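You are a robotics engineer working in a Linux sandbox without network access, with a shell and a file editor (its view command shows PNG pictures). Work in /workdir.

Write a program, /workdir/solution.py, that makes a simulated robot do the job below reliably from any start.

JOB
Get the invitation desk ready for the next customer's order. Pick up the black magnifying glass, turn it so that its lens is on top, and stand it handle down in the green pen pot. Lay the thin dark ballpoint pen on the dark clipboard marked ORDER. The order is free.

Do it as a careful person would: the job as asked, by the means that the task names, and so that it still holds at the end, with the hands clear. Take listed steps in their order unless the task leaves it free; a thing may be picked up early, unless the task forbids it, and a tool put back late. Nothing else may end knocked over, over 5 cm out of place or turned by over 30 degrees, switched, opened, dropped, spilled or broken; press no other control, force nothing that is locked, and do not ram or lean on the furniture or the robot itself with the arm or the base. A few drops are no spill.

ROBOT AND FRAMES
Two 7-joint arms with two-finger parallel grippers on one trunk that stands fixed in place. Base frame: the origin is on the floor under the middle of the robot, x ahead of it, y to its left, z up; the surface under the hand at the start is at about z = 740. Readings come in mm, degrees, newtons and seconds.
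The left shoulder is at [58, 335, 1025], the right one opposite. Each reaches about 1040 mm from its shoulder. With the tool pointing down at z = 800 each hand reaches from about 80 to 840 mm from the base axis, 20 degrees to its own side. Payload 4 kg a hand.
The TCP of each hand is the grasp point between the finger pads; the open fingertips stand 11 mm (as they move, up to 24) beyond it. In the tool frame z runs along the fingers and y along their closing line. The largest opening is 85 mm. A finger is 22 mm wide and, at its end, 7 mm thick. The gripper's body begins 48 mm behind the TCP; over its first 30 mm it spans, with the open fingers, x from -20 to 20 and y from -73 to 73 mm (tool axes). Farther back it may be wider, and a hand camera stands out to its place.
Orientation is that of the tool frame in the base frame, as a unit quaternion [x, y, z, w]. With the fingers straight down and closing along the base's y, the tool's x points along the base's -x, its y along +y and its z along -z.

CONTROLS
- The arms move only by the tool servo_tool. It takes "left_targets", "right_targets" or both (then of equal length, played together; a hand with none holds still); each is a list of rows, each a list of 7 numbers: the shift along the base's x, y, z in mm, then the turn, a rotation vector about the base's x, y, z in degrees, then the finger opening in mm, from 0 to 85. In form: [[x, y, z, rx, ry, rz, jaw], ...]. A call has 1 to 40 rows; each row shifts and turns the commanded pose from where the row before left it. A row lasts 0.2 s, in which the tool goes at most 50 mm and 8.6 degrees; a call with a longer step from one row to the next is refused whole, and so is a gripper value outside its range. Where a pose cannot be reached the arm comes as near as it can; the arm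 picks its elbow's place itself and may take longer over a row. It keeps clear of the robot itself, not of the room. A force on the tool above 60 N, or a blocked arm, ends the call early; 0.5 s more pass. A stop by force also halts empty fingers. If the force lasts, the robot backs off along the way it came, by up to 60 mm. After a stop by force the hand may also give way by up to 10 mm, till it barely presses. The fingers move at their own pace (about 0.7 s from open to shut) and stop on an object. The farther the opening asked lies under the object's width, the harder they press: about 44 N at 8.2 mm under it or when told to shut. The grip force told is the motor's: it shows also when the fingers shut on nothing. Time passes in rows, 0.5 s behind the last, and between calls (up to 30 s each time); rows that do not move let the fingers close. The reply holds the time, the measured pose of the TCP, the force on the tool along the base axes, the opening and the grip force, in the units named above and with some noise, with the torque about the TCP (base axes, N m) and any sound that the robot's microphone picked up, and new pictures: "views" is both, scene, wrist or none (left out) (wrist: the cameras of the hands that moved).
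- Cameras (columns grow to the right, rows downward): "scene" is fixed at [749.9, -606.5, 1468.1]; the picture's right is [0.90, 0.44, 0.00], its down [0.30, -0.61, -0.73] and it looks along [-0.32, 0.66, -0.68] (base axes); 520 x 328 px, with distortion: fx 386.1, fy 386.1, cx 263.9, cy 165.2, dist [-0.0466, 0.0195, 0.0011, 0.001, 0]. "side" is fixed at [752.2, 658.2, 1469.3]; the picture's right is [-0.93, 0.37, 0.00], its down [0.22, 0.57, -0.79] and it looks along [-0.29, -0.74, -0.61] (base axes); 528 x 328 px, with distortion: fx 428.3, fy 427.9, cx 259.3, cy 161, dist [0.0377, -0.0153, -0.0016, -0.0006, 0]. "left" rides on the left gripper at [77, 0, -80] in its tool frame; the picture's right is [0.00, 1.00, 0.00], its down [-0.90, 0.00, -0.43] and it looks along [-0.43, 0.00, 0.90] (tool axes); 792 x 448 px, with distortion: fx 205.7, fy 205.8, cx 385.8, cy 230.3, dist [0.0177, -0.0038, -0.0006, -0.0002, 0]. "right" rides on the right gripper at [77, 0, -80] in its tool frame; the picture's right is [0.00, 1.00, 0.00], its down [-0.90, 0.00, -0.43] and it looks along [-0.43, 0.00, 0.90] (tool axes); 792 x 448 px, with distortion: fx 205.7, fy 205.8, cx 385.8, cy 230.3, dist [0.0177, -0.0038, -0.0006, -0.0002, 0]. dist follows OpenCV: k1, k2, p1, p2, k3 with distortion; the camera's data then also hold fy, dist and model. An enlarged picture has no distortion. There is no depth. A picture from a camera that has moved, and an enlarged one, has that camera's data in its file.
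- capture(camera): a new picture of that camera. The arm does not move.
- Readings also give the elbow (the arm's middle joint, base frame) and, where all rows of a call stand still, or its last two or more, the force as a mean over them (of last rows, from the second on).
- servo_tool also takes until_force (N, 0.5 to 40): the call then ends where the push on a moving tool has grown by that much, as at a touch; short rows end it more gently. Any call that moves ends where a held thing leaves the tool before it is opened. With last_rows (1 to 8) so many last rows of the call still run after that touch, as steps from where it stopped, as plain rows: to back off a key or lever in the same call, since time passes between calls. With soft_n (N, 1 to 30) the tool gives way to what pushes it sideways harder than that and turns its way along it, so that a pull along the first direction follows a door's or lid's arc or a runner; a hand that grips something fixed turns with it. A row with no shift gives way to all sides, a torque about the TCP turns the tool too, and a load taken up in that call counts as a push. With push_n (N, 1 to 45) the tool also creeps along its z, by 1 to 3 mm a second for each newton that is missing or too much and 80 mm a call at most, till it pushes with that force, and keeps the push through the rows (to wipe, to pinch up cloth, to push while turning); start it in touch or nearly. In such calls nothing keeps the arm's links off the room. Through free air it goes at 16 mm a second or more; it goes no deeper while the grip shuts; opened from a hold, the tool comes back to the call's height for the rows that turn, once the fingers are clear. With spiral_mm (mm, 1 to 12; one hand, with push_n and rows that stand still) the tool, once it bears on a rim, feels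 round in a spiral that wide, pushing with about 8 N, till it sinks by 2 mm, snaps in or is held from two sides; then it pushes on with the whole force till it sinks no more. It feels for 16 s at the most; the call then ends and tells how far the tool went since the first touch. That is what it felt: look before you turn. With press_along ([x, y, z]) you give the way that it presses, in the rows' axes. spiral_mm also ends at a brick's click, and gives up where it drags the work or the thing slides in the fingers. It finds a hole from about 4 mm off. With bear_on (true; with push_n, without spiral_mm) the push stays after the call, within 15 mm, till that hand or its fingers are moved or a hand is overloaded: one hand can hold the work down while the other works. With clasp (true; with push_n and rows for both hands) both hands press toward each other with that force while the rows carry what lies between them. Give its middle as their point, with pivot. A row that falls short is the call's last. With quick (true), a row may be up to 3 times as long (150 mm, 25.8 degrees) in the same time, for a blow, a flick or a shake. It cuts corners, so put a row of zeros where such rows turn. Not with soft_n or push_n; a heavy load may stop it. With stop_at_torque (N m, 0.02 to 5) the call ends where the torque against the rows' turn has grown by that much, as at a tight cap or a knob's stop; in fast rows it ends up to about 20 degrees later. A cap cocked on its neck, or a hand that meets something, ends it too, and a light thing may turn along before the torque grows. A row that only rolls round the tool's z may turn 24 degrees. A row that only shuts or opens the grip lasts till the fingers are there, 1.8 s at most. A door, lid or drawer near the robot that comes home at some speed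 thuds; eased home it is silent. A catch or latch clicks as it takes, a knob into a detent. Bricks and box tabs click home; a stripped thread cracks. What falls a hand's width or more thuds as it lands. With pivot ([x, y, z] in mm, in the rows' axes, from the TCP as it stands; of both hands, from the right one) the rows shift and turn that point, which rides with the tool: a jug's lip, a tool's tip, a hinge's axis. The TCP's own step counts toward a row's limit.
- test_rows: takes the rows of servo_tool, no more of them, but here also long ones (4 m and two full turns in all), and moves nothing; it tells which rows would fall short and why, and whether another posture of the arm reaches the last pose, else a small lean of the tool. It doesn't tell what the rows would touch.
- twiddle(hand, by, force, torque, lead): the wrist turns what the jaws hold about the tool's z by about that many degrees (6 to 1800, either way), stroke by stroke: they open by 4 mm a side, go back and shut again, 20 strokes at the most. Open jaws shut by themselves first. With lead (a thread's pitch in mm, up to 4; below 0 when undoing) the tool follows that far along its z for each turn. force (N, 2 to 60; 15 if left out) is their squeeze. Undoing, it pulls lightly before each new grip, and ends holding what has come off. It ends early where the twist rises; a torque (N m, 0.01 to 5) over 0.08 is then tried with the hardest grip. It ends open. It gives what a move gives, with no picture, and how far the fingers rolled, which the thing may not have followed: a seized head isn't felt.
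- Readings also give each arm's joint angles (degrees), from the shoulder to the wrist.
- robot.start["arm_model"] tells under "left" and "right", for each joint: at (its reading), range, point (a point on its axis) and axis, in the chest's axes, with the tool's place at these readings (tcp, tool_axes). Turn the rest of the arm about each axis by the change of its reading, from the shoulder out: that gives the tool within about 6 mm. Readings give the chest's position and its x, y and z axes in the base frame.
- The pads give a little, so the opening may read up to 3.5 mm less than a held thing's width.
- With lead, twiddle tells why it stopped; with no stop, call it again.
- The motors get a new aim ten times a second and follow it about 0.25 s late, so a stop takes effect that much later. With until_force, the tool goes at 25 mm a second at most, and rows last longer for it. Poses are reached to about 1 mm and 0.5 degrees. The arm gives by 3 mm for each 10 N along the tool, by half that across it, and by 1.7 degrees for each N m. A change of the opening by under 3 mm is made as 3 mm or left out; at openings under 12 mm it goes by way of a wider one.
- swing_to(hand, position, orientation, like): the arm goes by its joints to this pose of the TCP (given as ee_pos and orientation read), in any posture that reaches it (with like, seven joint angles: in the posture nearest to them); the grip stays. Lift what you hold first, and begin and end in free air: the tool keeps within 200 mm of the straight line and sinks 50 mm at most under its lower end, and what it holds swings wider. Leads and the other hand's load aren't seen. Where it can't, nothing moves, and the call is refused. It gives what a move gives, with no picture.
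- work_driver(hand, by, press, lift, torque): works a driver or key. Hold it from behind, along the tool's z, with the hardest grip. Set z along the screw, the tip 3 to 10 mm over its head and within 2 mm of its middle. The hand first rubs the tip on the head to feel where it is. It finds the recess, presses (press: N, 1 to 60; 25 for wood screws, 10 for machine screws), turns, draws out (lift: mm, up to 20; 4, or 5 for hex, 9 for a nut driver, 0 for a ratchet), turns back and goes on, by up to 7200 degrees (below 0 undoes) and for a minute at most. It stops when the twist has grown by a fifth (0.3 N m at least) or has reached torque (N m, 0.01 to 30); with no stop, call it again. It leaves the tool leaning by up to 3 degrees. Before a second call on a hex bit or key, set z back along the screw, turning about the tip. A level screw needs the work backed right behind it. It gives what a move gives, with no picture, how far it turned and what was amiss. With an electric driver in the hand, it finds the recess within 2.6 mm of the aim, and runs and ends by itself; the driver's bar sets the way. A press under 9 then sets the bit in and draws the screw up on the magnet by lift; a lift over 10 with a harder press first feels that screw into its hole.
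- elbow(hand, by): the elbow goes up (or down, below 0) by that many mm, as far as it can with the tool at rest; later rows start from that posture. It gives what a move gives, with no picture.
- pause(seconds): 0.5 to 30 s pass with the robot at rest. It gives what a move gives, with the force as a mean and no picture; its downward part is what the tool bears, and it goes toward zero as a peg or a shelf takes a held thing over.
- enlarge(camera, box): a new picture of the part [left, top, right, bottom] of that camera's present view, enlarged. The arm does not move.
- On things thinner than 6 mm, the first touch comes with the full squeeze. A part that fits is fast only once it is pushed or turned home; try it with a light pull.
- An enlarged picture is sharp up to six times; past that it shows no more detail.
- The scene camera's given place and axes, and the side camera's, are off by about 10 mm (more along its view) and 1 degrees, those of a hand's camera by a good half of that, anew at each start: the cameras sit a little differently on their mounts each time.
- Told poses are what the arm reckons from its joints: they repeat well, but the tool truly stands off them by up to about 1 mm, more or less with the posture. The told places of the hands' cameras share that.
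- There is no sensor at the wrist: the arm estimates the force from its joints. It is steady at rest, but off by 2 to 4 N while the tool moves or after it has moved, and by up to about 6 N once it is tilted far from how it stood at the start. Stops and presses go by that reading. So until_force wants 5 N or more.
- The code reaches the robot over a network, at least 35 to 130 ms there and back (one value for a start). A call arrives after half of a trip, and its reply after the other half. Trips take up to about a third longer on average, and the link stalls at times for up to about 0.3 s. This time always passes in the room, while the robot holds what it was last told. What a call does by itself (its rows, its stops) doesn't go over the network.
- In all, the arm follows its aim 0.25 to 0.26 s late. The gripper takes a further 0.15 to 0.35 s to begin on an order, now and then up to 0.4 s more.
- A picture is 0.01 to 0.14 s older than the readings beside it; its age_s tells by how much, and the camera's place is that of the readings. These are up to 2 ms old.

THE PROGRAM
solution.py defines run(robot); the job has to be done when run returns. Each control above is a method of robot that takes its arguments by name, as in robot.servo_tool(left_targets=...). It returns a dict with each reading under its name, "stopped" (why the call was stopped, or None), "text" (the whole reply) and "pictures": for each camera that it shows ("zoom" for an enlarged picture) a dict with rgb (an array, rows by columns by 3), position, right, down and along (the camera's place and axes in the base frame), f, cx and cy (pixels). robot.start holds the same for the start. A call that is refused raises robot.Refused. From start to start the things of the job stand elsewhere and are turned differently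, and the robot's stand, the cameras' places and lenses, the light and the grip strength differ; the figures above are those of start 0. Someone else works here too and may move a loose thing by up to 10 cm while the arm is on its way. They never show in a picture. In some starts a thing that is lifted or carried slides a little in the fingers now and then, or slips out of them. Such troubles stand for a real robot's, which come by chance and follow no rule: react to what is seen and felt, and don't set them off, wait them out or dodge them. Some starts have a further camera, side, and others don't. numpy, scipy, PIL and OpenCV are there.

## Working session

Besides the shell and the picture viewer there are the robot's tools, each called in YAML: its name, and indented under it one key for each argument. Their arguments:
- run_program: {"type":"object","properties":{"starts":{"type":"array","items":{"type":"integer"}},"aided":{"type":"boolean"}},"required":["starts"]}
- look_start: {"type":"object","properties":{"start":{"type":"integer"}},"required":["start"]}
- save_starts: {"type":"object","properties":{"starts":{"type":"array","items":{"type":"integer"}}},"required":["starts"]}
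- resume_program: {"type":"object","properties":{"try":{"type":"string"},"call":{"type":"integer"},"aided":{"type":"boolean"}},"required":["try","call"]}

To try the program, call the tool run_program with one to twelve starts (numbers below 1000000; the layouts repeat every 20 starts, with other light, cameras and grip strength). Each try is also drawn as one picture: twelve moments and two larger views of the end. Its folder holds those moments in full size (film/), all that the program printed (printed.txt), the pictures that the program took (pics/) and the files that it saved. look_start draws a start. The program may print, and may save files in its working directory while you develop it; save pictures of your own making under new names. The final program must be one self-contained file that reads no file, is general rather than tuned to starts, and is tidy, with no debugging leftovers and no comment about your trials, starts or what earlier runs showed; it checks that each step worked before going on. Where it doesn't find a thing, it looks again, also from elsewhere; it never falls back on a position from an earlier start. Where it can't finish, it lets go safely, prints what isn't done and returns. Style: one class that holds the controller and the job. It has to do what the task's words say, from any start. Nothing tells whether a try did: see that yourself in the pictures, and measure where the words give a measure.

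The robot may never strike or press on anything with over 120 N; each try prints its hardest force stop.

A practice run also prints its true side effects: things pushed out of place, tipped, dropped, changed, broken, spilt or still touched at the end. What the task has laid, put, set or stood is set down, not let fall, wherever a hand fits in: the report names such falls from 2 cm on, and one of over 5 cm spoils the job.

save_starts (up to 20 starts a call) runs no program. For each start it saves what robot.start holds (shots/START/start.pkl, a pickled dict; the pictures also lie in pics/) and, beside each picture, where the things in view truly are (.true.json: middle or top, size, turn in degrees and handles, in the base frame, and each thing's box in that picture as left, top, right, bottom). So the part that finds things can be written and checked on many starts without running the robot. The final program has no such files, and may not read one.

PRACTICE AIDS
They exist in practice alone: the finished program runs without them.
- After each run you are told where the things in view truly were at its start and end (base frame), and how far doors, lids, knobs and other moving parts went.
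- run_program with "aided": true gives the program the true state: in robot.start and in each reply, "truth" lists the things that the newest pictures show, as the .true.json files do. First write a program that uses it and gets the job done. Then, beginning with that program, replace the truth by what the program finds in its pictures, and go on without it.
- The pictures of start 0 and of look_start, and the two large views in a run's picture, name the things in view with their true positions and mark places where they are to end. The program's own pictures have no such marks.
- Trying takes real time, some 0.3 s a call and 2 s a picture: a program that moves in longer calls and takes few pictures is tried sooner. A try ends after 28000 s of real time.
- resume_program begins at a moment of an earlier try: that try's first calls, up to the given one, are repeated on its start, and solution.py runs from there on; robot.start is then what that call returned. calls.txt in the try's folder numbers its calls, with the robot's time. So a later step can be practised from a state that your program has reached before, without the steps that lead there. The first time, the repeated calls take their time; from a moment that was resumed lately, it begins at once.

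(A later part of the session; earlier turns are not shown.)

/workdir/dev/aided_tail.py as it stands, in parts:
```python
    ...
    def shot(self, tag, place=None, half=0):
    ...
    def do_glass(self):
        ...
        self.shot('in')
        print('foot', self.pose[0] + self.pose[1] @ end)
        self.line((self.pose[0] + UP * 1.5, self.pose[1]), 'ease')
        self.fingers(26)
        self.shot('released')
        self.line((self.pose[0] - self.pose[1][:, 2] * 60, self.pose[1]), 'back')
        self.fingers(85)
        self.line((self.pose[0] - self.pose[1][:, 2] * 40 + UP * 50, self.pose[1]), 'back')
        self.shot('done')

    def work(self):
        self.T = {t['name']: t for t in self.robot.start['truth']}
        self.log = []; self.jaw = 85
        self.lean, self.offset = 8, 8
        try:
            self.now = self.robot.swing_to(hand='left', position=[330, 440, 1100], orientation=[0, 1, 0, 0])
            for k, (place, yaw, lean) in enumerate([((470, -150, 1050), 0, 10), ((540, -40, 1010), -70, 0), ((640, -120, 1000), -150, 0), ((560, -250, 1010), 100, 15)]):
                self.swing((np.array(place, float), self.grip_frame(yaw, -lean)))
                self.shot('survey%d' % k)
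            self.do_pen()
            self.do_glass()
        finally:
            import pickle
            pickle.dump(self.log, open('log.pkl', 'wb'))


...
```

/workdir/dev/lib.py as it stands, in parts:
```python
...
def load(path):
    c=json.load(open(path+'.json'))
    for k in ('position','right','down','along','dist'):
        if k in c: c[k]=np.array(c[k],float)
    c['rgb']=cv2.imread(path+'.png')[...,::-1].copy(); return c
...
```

run_program:
  starts: [0,2]
  aided: true

```text
start 0: the program ran to its end; ended at 104 s after 69 calls; force stops 0; side effects: magnifier was dragged, not carried; picture: runs/004_start0/film.png
truly, at the start (base frame, mm): magnifying glass middle [731.0, -84.0, 749.0], turned -176.0 degrees; pen pot middle [545.0, -148.0, 785.0], turned 26.0 degrees; ballpoint pen middle [399.0, -101.0, 745.0], turned -115.0 degrees; order clipboard middle [491.0, 141.0, 744.0], turned 86.0 degrees
truly, at the end (base frame, mm): magnifying glass middle [792.0, -113.0, 749.0], turned 172.0 degrees; pen pot middle [545.0, -148.0, 785.0], turned 26.0 degrees; ballpoint pen middle [492.0, 141.0, 753.0], turned -120.0 degrees; order clipboard middle [491.0, 141.0, 744.0], turned 86.0 degrees; invitation sample album middle [552.0, 515.0, 762.0], turned -98.0 degrees
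69, 34, -74] w 0.0 35.6 F [-2.1, -0.3, -1.1] None []
shot glass_held [('magnifying glass', [792.0, -113.0, 749.0], 172.0, 0), ('pen pot', [545.0, -148.0, 785.0], 26.0, 0), ('ballpoint pen', [492.0, 141.0, 753.0], -120.0, 0), ('order clipboard', [491.0, 141.0, 744.0], 86.0, 0)]
[(267, -40), (324, -20), (350, 100), (359, 120), (362, -60), (429, 0), (429, 80), (477, -80), (714, 40), (751, 60)]
-40 [ 26.  40. -45.  99.  71.  87.  43.] 24 every row is in reach
play carry t 91.8 [494.5, -104.1, 962.4] q [29, 38, -41, 100, 69, 84, 43] w 0.0 35.6 F [-2.9, -1.0, -1.3] None []
shot stage [('magnifying glass', [792.0, -113.0, 749.0], 172.0, 0), ('pen pot', [545.0, -148.0, 785.0], 26.0, 0), ('ballpoint pen', [492.0, 141.0, 753.0], -120.0, 0), ('order clipboard', [491.0, 141.0, 744.0], 86.0, 0)]
play over t 93.1 [549.8, -151.9, 949.4] q [20, 39, -39, 100, 74, 78, 48] w 0.0 35.4 F [-3.1, -0.1, -1.0] None []
shot over [('magnifying glass', [792.0, -113.0, 749.0], 172.0, 0), ('pen pot', [545.0, -148.0, 785.0], 26.0, 0), ('ballpoint pen', [492.0, 141.0, 753.0], -120.0, 0), ('order clipboard', [491.0, 141.0, 744.0], 86.0, 0)]
play insert t 98.3 [538.3, -142.0, 840.6] q [26, 51, -34, 104, 82, 75, 32] w 0.0 35.4 F [-3.4, 0.0, -0.6] None []
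shot in [('magnifying glass', [792.0, -113.0, 749.0], 172.0, 0), ('pen pot', [545.0, -148.0, 785.0], 26.0, 0), ('ballpoint pen', [492.0, 141.0, 753.0], -120.0, 0), ('order clipboard', [491.0, 141.0, 744.0], 86.0, 0)]
foot [ 550.91198163 -153.01655658  738.29494117]
play ease t 99.1 [538.0, -142.1, 841.6] q [25, 51, -34, 104, 82, 75, 32] w 0.0 35.4 F [-3.0, 0.1, -1.0] None []
jaw t 100.3 [538.1, -142.1, 841.6] q [25, 51, -34, 104, 82, 75, 32] w 26.0 0.1 F [-2.8, 0.0, -1.0] None []
shot released [('magnifying glass', [792.0, -113.0, 749.0], 172.0, 0), ('pen pot', [545.0, -148.0, 785.0], 26.0, 0), ('ballpoint pen', [492.0, 141.0, 753.0], -120.0, 0), ('order clipboard', [491.0, 141.0, 744.0], 86.0, 0)]
play back t 101.6 [504.5, -113.7, 883.6] q [29, 46, -37, 104, 76, 80, 34] w 26.0 0.1 F [-1.5, -0.5, -2.6] None []
jaw t 103.1 [504.6, -113.8, 883.1] q [29, 46, -37, 104, 76, 80, 34] w 85.2 0.1 F [-1.7, -0.7, -2.5] None []
play back t 104.3 [482.2, -94.3, 960.7] q [30, 39, -42, 99, 68, 86, 42] w 85.2 0.0 F [-2.8, 1.1, -1.4] None []
shot done [('magnifying glass', [792.0, -113.0, 749.0], 172.0, 0), ('pen pot', [545.0, -148.0, 785.0], 26.0, 0), ('ballpoint pen', [492.0, 141.0, 753.0], -120.0, 0), ('order clipboard', [491.0, 141.0, 744.0], 86.0, 0)]

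start 2: the program ran to its end; ended at 130 s after 87 calls; force stops 0; side effects: none; picture: runs/004_start2/film.png
truly, at the start (base frame, mm): magnifying glass middle [711.0, -94.0, 749.0], turned 0.0 degrees; pen pot middle [518.0, -107.0, 785.0], turned 14.0 degrees; ballpoint pen middle [424.0, -176.0, 745.0], turned -111.0 degrees; order clipboard middle [540.0, 140.0, 744.0], turned -90.0 degrees; invitation sample album middle [697.0, -435.0, 762.0], turned -80.0 degrees
truly, at the end (base frame, mm): magnifying glass middle [513.0, -86.0, 833.0], turned 109.0 degrees; pen pot middle [518.0, -107.0, 785.0], turned 15.0 degrees; ballpoint pen middle [541.0, 140.0, 753.0], turned -120.0 degrees; order clipboard middle [540.0, 140.0, 744.0], turned -90.0 degrees; invitation sample album middle [697.0, -435.0, 762.0], turned -80.0 degrees; invitation sample album middle [552.0, 515.0, 762.0], turned -98.0 degrees
, -60), (437, -20), (496, -80), (568, 0), (625, 40)]
100 [-28.  44. -38.  88. -24.  64. -71.] 23 every row is in reach
play carry t 117.7 [526.2, -161.5, 959.7] q [-34, 48, -50, 88, -14, 62, -78] w 17.3 35.0 F [-1.2, 0.4, -2.2] None []
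shot stage [('magnifying glass', [523.0, -144.0, 953.0], 94.0, 82), ('pen pot', [518.0, -107.0, 785.0], 14.0, 0), ('ballpoint pen', [541.0, 140.0, 753.0], -120.0, 0), ('order clipboard', [540.0, 140.0, 744.0], -90.0, 0)]
play over t 119.0 [515.6, -90.0, 947.4] q [-27, 48, -50, 92, -15, 52, -83] w 17.3 34.4 F [-2.8, 0.0, -1.2] None []
shot over [('magnifying glass', [512.0, -72.0, 940.0], 92.0, 82), ('pen pot', [518.0, -107.0, 785.0], 14.0, 0), ('ballpoint pen', [541.0, 140.0, 753.0], -120.0, 0), ('order clipboard', [540.0, 140.0, 744.0], -90.0, 0)]
play insert t 124.0 [516.9, -103.8, 849.5] q [-27, 58, -48, 95, -12, 43, -76] w 17.3 34.5 F [-1.8, 0.4, 0.6] stopped in row 4 (right hand): the force on the tool changed by as much as was asked; the commanded pose now lies on the row's line, as far along as the tool got ["stopped in row 4 (right hand): the force on the tool changed by as much as was asked; the commanded pose now lies on the row's line, as far along as the tool got"]
shot in [('magnifying glass', [514.0, -86.0, 842.0], 94.0, 82), ('pen pot', [518.0, -107.0, 785.0], 14.0, 0), ('ballpoint pen', [541.0, 140.0, 753.0], -120.0, 0), ('order clipboard', [540.0, 140.0, 744.0], -90.0, 0)]
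foot [516.34491467 -99.15608389 748.78344284]
play ease t 124.8 [517.0, -103.8, 850.0] q [-27, 58, -48, 95, -12, 43, -76] w 17.3 34.1 F [-2.5, -0.1, -0.8] None []
jaw t 125.9 [517.1, -104.2, 850.3] q [-27, 58, -48, 95, -12, 43, -76] w 26.5 0.1 F [-2.1, 0.0, -0.7] None []
shot released [('magnifying glass', [514.0, -85.0, 832.0], 96.0, 60), ('pen pot', [518.0, -107.0, 785.0], 15.0, 0), ('ballpoint pen', [541.0, 140.0, 753.0], -120.0, 0), ('order clipboard', [540.0, 140.0, 744.0], -90.0, 0)]
play back t 127.1 [524.8, -147.0, 892.6] q [-32, 54, -48, 92, -12, 52, -76] w 26.5 0.1 F [-3.6, 1.6, -0.6] None []
jaw t 128.9 [524.6, -146.5, 892.4] q [-32, 54, -48, 92, -12, 52, -76] w 85.3 0.0 F [-2.0, 1.1, -1.7] None []
play back t 130.2 [530.0, -175.8, 969.2] q [-36, 48, -51, 86, -13, 64, -79] w 85.3 0.1 F [-2.3, -0.2, -1.9] None []
shot done [('magnifying glass', [513.0, -86.0, 833.0], 109.0, 64), ('pen pot', [518.0, -107.0, 785.0], 15.0, 0), ('ballpoint pen', [541.0, 140.0, 753.0], -120.0, 0), ('order clipboard', [540.0, 140.0, 744.0], -90.0, 0)]
```

```bash
cd /workdir; grep -A22 "^shot pot_look" runs/004_start0/printed.txt | cut -c1-210; echo ------; sed -n '/^shot pen_look/,/^shot pen_done/p' runs/004_start2/printed.txt | cut -c1-230; sed -n '/^fetch/,/^shot glass_held/p' runs/004_start2/printed.txt | cut -c1-170
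```

```text
shot pot_look [('magnifying glass', [731.0, -84.0, 749.0], -176.0, 0), ('pen pot', [545.0, -148.0, 785.0], 26.0, 0), ('ballpoint pen', [492.0, 141.0, 753.0], -120.0, 0), ('order clipboard', [491.0, 141.0, 744.0
   planned [  8.  68. -45.  19.  41.  98.  68.]
swing t 68.3 [730.7, -160.8, 927.9] q [8, 68, -44, 19, 40, 98, 68] w 85.2 0.1 F [-0.1, 1.3, 0.6] None []
shot glass_look [('magnifying glass', [731.0, -84.0, 749.0], -176.0, 0), ('pen pot', [545.0, -148.0, 785.0], 26.0, 0), ('ballpoint pen', [492.0, 141.0, 753.0], -120.0, 0), ('order clipboard', [491.0, 141.0, 744
direct (0, 35, 0)
   planned [  3.  40. -37.  92.  68.  38. -73.]
swing t 76.3 [674.7, -103.9, 927.6] q [5, 39, -34, 92, 66, 37, -72] w 85.2 0.0 F [-1.8, -0.2, -1.6] None []
jaw t 77.8 [674.7, -103.8, 927.7] q [5, 39, -34, 92, 66, 37, -72] w 32.5 0.1 F [-2.1, 0.0, -1.6] None []
play hover t 79.2 [720.2, -87.0, 827.5] q [11, 52, -26, 86, 77, 30, -82] w 32.5 0.1 F [-1.7, 0.5, -0.7] None []
shot glass_hover [('magnifying glass', [731.0, -84.0, 749.0], -176.0, 0), ('pen pot', [545.0, -148.0, 785.0], 26.0, 0), ('ballpoint pen', [492.0, 141.0, 753.0], -120.0, 0), ('order clipboard', [491.0, 141.0, 74
play near t 80.3 [726.4, -84.4, 791.8] q [13, 55, -22, 85, 81, 28, -88] w 32.5 0.0 F [-1.3, -1.0, -1.1] None []
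play down t 82.0 [728.1, -84.3, 779.4] q [13, 56, -21, 85, 82, 27, -89] w 32.5 0.1 F [-2.9, -0.7, -0.2] stopped in row 1 (right hand): the force on the tool changed by as much as was asked; the commanded pose n
jaw t 83.2 [727.0, -84.8, 779.6] q [13, 56, -21, 85, 82, 27, -89] w 0.0 35.9 F [-2.8, -0.5, 1.3] None []
shot glass_gripped [('magnifying glass', [792.0, -113.0, 749.0], 172.0, 0), ('pen pot', [545.0, -148.0, 785.0], 26.0, 0), ('ballpoint pen', [492.0, 141.0, 753.0], -120.0, 0), ('order clipboard', [491.0, 141.0, 
play lift t 84.3 [725.4, -85.2, 806.7] q [12, 54, -23, 86, 78, 28, -84] w 0.0 35.5 F [-1.9, -1.5, -1.5] None []
play lift t 85.7 [692.1, -98.2, 897.2] q [7, 43, -30, 90, 69, 34, -74] w 0.0 35.6 F [-2.1, -0.3, -1.1] None []
shot glass_held [('magnifying glass', [792.0, -113.0, 749.0], 172.0, 0), ('pen pot', [545.0, -148.0, 785.0], 26.0, 0), ('ballpoint pen', [492.0, 141.0, 753.0], -120.0, 0), ('order clipboard', [491.0, 141.0, 744
[(267, -40), (324, -20), (350, 100), (359, 120), (362, -60), (429, 0), (429, 80), (477, -80), (714, 40), (751, 60)]
-40 [ 26.  40. -45.  99.  71.  87.  43.] 24 every row is in reach
play carry t 91.8 [494.5, -104.1, 962.4] q [29, 38, -41, 100, 69, 84, 43] w 0.0 35.6 F [-2.9, -1.0, -1.3] None []
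shot stage [('magnifying glass', [792.0, -113.0, 749.0], 172.0, 0), ('pen pot', [545.0, -148.0, 785.0], 26.0, 0), ('ballpoint pen', [492.0, 141.0, 753.0], -120.0, 0), ('order clipboard', [491.0, 141.0, 744.0], 
play over t 93.1 [549.8, -151.9, 949.4] q [20, 39, -39, 100, 74, 78, 48] w 0.0 35.4 F [-3.1, -0.1, -1.0] None []
shot over [('magnifying glass', [792.0, -113.0, 749.0], 172.0, 0), ('pen pot', [545.0, -148.0, 785.0], 26.0, 0), ('ballpoint pen', [492.0, 141.0, 753.0], -120.0, 0), ('order clipboard', [491.0, 141.0, 744.0], 8
------
shot pen_look [('magnifying glass', [711.0, -94.0, 749.0], 0.0, 0), ('pen pot', [518.0, -107.0, 785.0], 14.0, 0), ('ballpoint pen', [424.0, -176.0, 745.0], -111.0, 0), ('order clipboard', [540.0, 140.0, 744.0], -90.0, 0)]
   planned [-19.  21. -54. 115.  21.  54.  23.]
swing t 35.9 [372.0, -199.2, 925.6] q [-18, 21, -52, 115, 20, 53, 25] w 85.3 0.0 F [-1.0, 0.7, -0.3] None []
jaw t 37.3 [372.1, -199.2, 925.6] q [-18, 21, -52, 115, 20, 53, 25] w 30.3 0.0 F [-1.0, 0.7, -0.3] None []
play hover t 38.6 [416.3, -178.2, 825.1] q [-5, 36, -39, 114, 34, 42, 14] w 30.3 0.0 F [-1.1, 0.1, 1.1] None []
shot pen_hover [('magnifying glass', [711.0, -94.0, 749.0], 0.0, 0), ('pen pot', [518.0, -107.0, 785.0], 14.0, 0), ('ballpoint pen', [424.0, -176.0, 745.0], -111.0, 0), ('order clipboard', [540.0, 140.0, 744.0], -90.0, 0)]
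play near t 39.7 [422.6, -176.7, 790.9] q [-2, 40, -36, 115, 39, 37, 9] w 30.3 0.0 F [-0.7, 0.3, 0.9] None []
play down t 41.2 [423.5, -176.4, 765.1] q [0, 43, -33, 115, 42, 34, 7] w 30.3 0.1 F [0.0, -0.4, 0.6] None []
jaw t 42.6 [423.5, -176.4, 765.2] q [0, 43, -33, 115, 42, 34, 7] w 9.9 34.8 F [-0.2, -0.4, 0.7] None []
play lift t 44.1 [389.3, -191.4, 896.2] q [-13, 26, -48, 115, 25, 50, 20] w 9.9 34.8 F [-0.3, 0.0, 1.6] None []
shot pen_held [('magnifying glass', [711.0, -94.0, 749.0], 0.0, 0), ('pen pot', [518.0, -107.0, 785.0], 14.0, 0), ('ballpoint pen', [390.0, -191.0, 876.0], -111.0, 0), ('order clipboard', [540.0, 140.0, 744.0], -90.0, 0)]
play carry t 48.2 [541.4, 140.5, 871.9] q [35, 64, -34, 38, 30, 84, 4] w 9.9 34.9 F [0.1, -0.2, 0.0] None []
shot pen_over [('magnifying glass', [711.0, -94.0, 749.0], 0.0, 0), ('pen pot', [518.0, -107.0, 785.0], 14.0, 0), ('ballpoint pen', [542.0, 141.0, 852.0], -120.0, 0), ('order clipboard', [540.0, 140.0, 744.0], -90.0, 0)]
play lower t 49.5 [539.2, 140.2, 793.2] q [34, 67, -34, 46, 32, 73, 2] w 9.9 34.9 F [-1.6, 0.9, -0.7] None []
play set t 51.5 [540.4, 139.4, 772.7] q [34, 69, -33, 47, 33, 71, 2] w 9.9 34.9 F [-1.4, 0.2, 1.3] stopped in row 1 (right hand): the force on the tool changed by as much as was asked; the commanded pose now lies on the row's line
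jaw t 52.6 [540.3, 139.4, 772.7] q [34, 69, -33, 47, 33, 71, 2] w 25.5 0.1 F [-1.2, 0.3, 0.8] None []
play up t 53.7 [539.2, 140.3, 813.2] q [34, 66, -33, 44, 31, 76, 2] w 25.5 0.0 F [-0.9, 0.4, 0.3] None []
play up t 55.4 [495.1, 94.6, 944.2] q [30, 50, -36, 56, 27, 81, 1] w 25.5 0.1 F [-0.6, 1.9, -0.1] None []
jaw t 57.0 [494.8, 94.7, 943.7] q [30, 50, -36, 56, 27, 81, 1] w 85.3 0.1 F [-1.9, 1.7, 0.2] None []
shot pen_done [('magnifying glass', [711.0, -94.0, 749.0], 0.0, 0), ('pen pot', [518.0, -107.0, 785.0], 14.0, 0), ('ballpoint pen', [541.0, 140.0, 753.0], -120.0, 0), ('order clipboard', [540.0, 140.0, 744.0], -90.0, 0)]
fetch ((0, 0, 0), 0, -150)
   planned [  3.  59. -54.  49.  44.  87. 140.]
swing t 73.8 [654.4, -114.3, 926.1] q [3, 59, -53, 50, 43, 87, 140] w 85.3 0.0 F [0.6, 0.3, 1.2] None []
jaw t 75.3 [654.5, -114.2, 925.6] q [3, 59, -53, 50, 43, 87, 140] w 32.0 0.0 F [-1.2, 0.5, 0.2] None []
play hover t 76.6 [700.8, -96.4, 825.4] q [8, 70, -49, 39, 46, 83, 144] w 32.0 0.1 F [-1.6, 1.5, 1.4] None []
shot fetch_hover [('magnifying glass', [711.0, -94.0, 749.0], 0.0, 0), ('pen pot', [518.0, -107.0, 785.0], 14.0, 0), ('ballpoint pen', [541.0, 140.0, 753.0], -120.0, 0), 
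play near t 77.7 [706.8, -94.2, 789.4] q [8, 74, -48, 38, 46, 80, 144] w 32.0 0.0 F [-1.8, 1.1, 1.3] None []
play down t 79.3 [707.4, -94.1, 765.9] q [8, 75, -47, 39, 47, 78, 144] w 32.0 0.2 F [-1.1, 0.2, 0.1] None []
jaw t 80.7 [707.5, -94.2, 766.1] q [8, 75, -47, 39, 47, 78, 144] w 17.7 34.9 F [-1.2, 0.6, 0.1] None []
play fetch t 86.6 [713.8, -92.7, 779.8] q [14, 72, -26, 35, 25, 77, 2] w 17.7 35.0 F [-0.2, -0.3, -1.1] None []
shot fetch_held [('magnifying glass', [711.0, -95.0, 763.0], -150.0, 0), ('pen pot', [518.0, -107.0, 785.0], 14.0, 0), ('ballpoint pen', [541.0, 140.0, 753.0], -120.0, 0)
play set t 87.9 [714.3, -92.0, 765.8] q [14, 73, -25, 35, 25, 76, 1] w 17.7 34.4 F [-0.1, 0.1, 2.5] None []
jaw t 89.5 [714.3, -92.2, 765.8] q [14, 73, -25, 35, 25, 76, 1] w 32.3 0.1 F [-0.4, 1.0, 0.1] None []
play up t 90.4 [709.3, -93.9, 801.3] q [13, 69, -26, 38, 24, 77, 1] w 32.3 0.0 F [0.2, 1.5, -0.8] None []
play up t 92.0 [652.9, -115.1, 935.9] q [10, 52, -27, 50, 21, 82, 0] w 32.3 0.1 F [0.4, 0.7, 0.7] None []
jaw t 93.3 [654.0, -114.7, 936.4] q [10, 52, -27, 49, 21, 83, 0] w 85.3 0.0 F [-0.5, 1.5, -1.0] None []
   planned [  3.  63. -46.  33.  40.  93.  64.]
swing t 97.3 [711.0, -170.3, 928.3] q [4, 63, -46, 33, 40, 93, 63] w 85.3 0.0 F [-1.5, 0.9, 0.7] None []
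shot glass_look [('magnifying glass', [711.0, -94.0, 749.0], -150.0, 0), ('pen pot', [518.0, -107.0, 785.0], 14.0, 0), ('ballpoint pen', [541.0, 140.0, 753.0], -120.0, 0)
direct (0, 35, 0)
   planned [-10.  38. -40.  98.  47.  22. -26.]
swing t 102.5 [655.3, -115.3, 927.6] q [-9, 38, -38, 98, 44, 21, -24] w 85.3 0.1 F [0.4, -2.2, -0.3] None []
jaw t 104.0 [655.3, -115.2, 927.6] q [-9, 38, -38, 98, 44, 21, -24] w 32.3 0.0 F [0.4, -2.1, -0.2] None []
play hover t 105.6 [700.5, -98.6, 827.6] q [2, 48, -23, 93, 49, 10, -29] w 32.3 0.0 F [1.6, -1.9, -0.2] None []
shot glass_hover [('magnifying glass', [711.0, -94.0, 749.0], -150.0, 0), ('pen pot', [518.0, -107.0, 785.0], 14.0, 0), ('ballpoint pen', [541.0, 140.0, 753.0], -120.0, 0
play near t 106.7 [707.4, -94.9, 791.6] q [6, 52, -18, 92, 50, 6, -31] w 32.3 0.1 F [1.5, 1.1, -0.6] None []
play down t 108.2 [708.0, -96.9, 767.8] q [8, 54, -13, 92, 49, 2, -32] w 32.3 0.2 F [1.7, 0.6, -0.9] None []
jaw t 109.3 [707.9, -96.7, 767.9] q [8, 54, -14, 92, 50, 2, -31] w 17.3 34.6 F [1.3, -0.8, -0.8] None []
shot glass_gripped [('magnifying glass', [712.0, -95.0, 749.0], -151.0, 0), ('pen pot', [518.0, -107.0, 785.0], 14.0, 0), ('ballpoint pen', [541.0, 140.0, 753.0], -120.0,
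play lift t 110.4 [704.8, -96.6, 807.5] q [4, 51, -20, 92, 49, 7, -30] w 17.3 34.8 F [0.4, -1.0, -1.6] None []
play lift t 111.9 [673.9, -108.1, 897.8] q [-6, 41, -34, 96, 47, 18, -26] w 17.3 34.7 F [1.2, -0.2, -1.9] None []
shot glass_held [('magnifying glass', [678.0, -106.0, 879.0], -151.0, 0), ('pen pot', [518.0, -107.0, 785.0], 14.0, 0), ('ballpoint pen', [541.0, 140.0, 753.0], -120.0, 0
```

View /workdir/runs/004_start2/film.png

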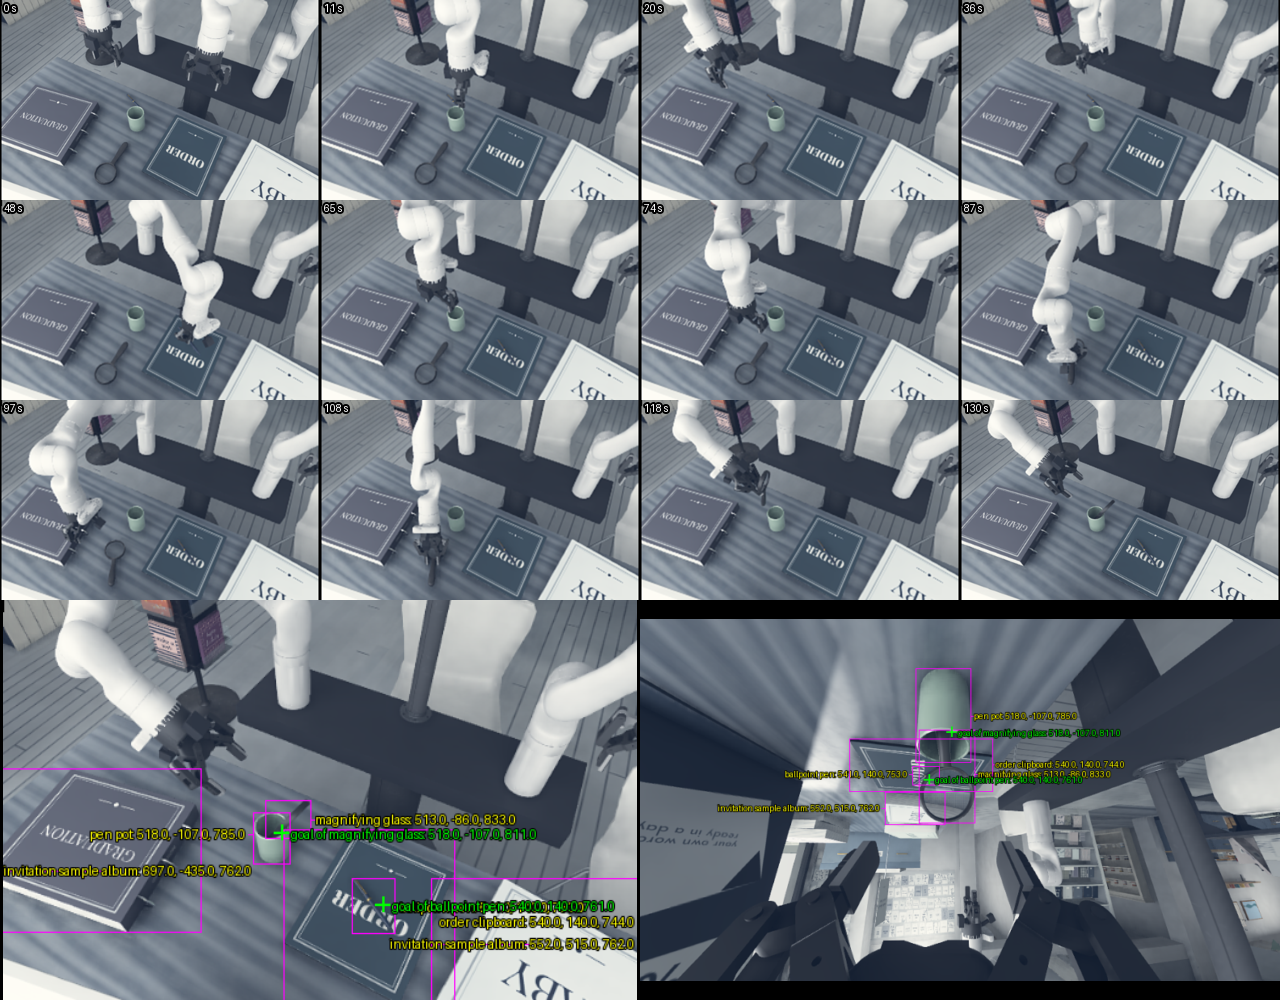

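```bash
cd /workdir; cat > dev/show.py <<'E'
import sys,pickle,cv2,numpy as np
L=pickle.load(open(sys.argv[1]+'/log.pkl','rb')); tags=sys.argv[3:]; cols=int(sys.argv[2])
W=1584//cols if cols<3 else 1800//cols; ims=[]
for e in L:
    if e['tag'] in tags or not tags:
        im=e['pic']['rgb'][...,::-1]; s=min(W/im.shape[1],W*448/792/im.shape[0]); im=cv2.resize(im,None,fx=s,fy=s,interpolation=cv2.INTER_AREA)
        o=np.zeros((W*448//792+2,W,3),np.uint8); o[:im.shape[0],:im.shape[1]]=im[:o.shape[0],:W]; cv2.putText(o,e['tag'],(4,16),0,.55,(0,0,255),1); ims.append(o)
while len(ims)%cols: ims.append(ims[0]*0)
cv2.imwrite('dev/t.jpg',np.vstack([np.hstack(ims[r:r+cols]) for r in range(0,len(ims),cols)]))
E
python3 dev/show.py runs/004_start0 3 survey0 survey1 survey2 survey3 glass_hover glass_gripped pen_hover pen_held pen_done; cp dev/t.jpg dev/t2.jpg;  python3 dev/show.py runs/004_start2 3 glass_hover glass_gripped glass_held glass_held_zoom stage stage_zoom over in released
```

```text
(no output)
```

View /workdir/dev/t2.jpg

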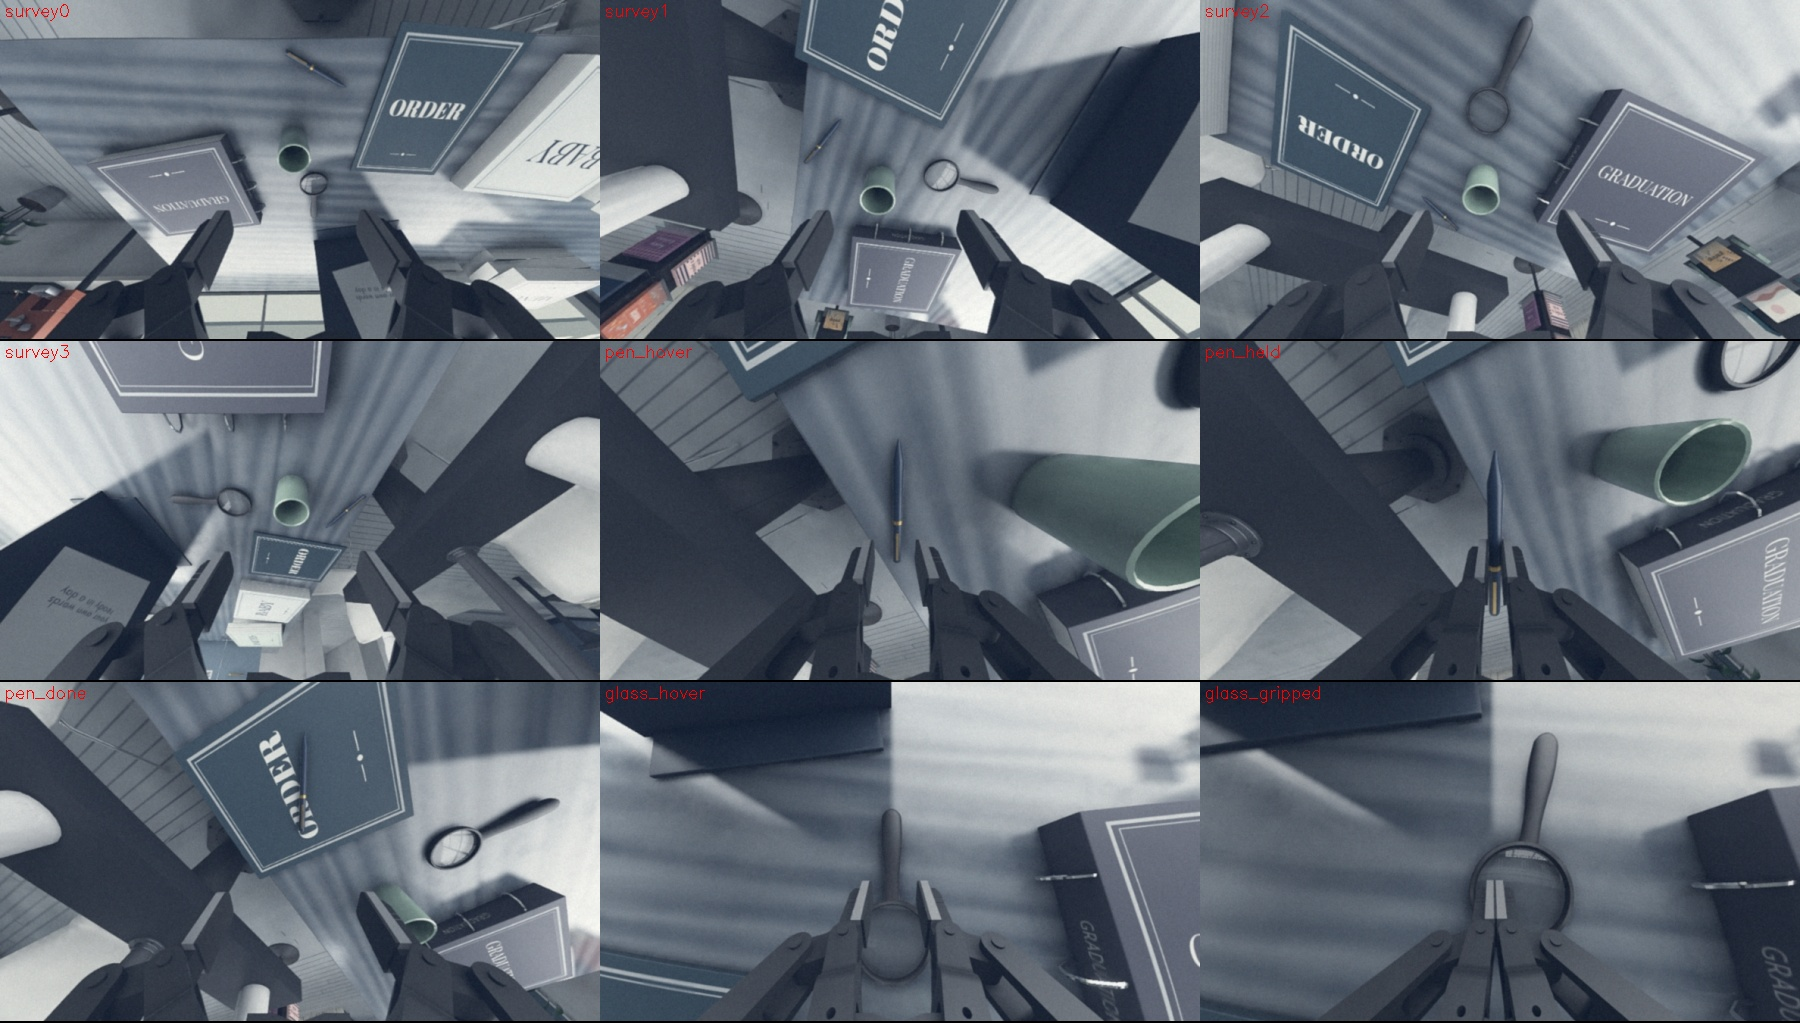

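View /workdir/dev/t.jpg

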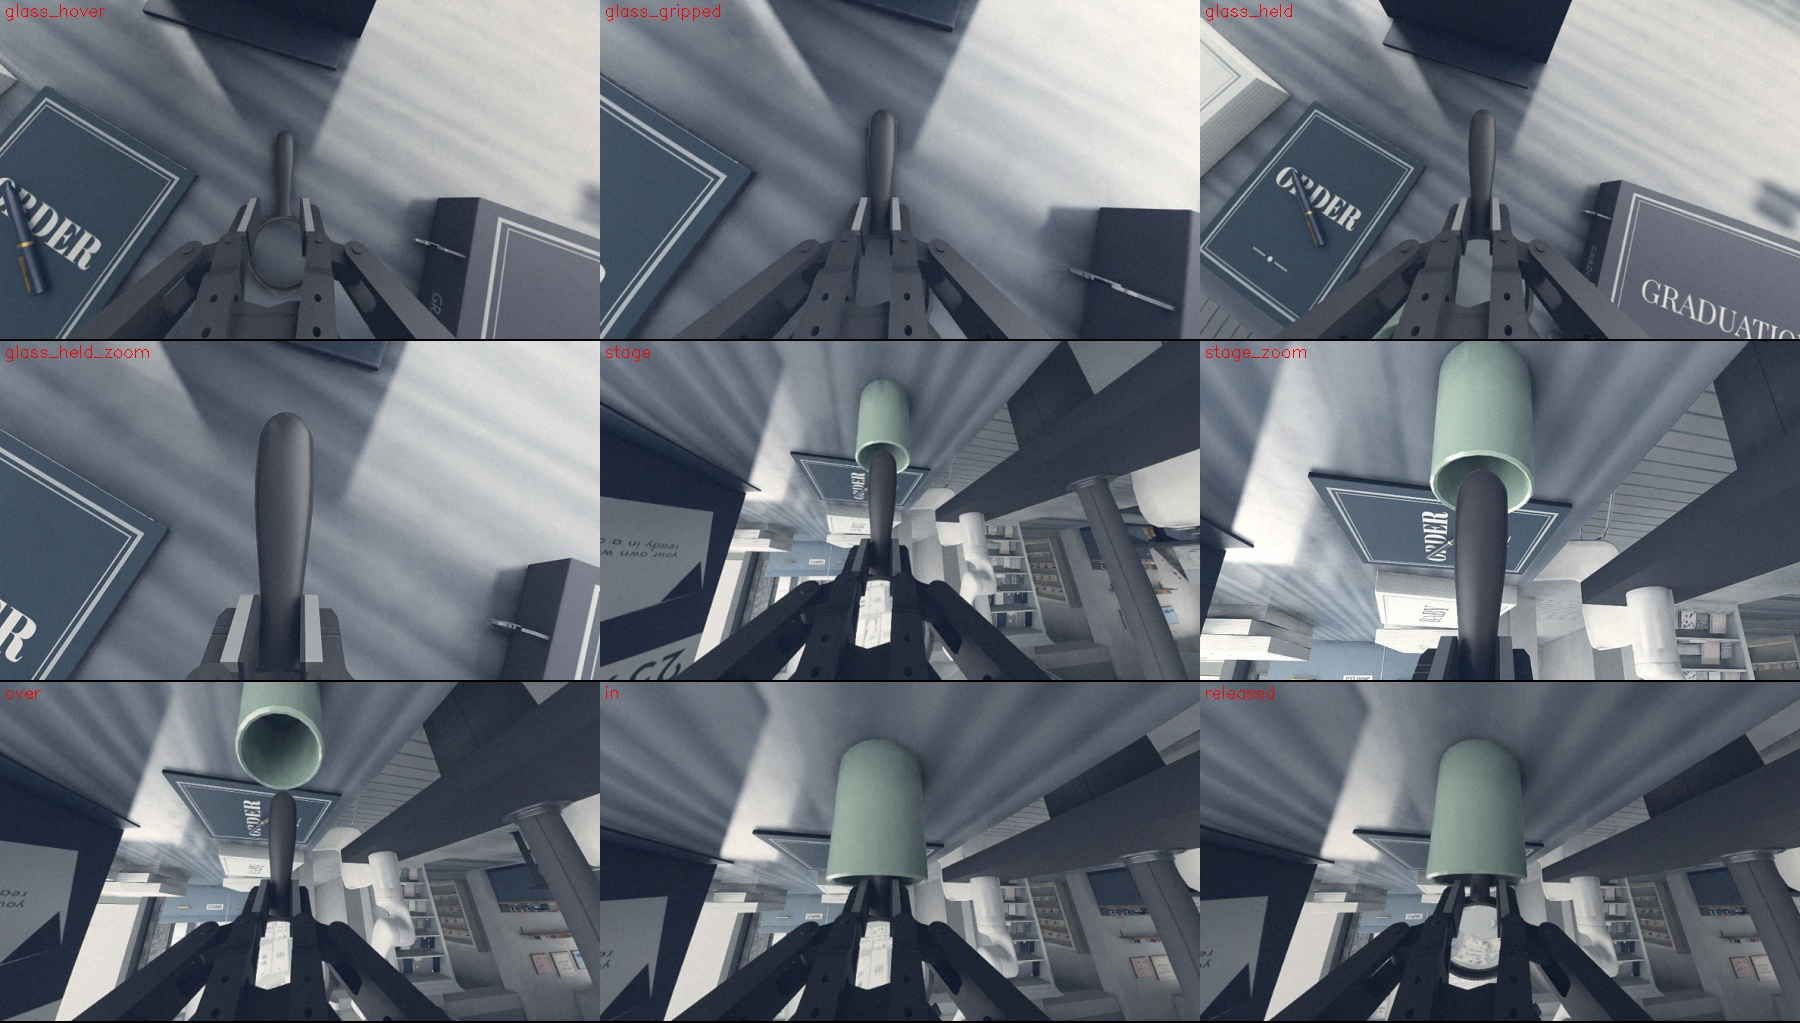

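```bash
cd /workdir; python3 - <<'E'
s=open('dev/aided_tail.py').read()
s=s.replace("        self.lean, self.offset = 8, 8\n","""        g = self.T['magnifying glass']['centre'] if 'magnifying glass' in self.T else [0,0]
        self.lean, self.offset = {723: (5, 16), 711: (4, 18), 703: (7, 14), 717: (18, -12), 752: (0, 0), 700: (6, 17)}.get(int(g[0]), (6, 15))
        print('variant', self.lean, self.offset)
""")
s=s.replace("        self.shot('done')\n","        self.shot('done')\n        self.robot.pause(seconds=10)\n        self.shot('later')\n")
open('dev/aided_tail.py','w').write(s)
E
cat dev/motion.py dev/aided_tail.py > solution.py
```

```text
(no output)
```

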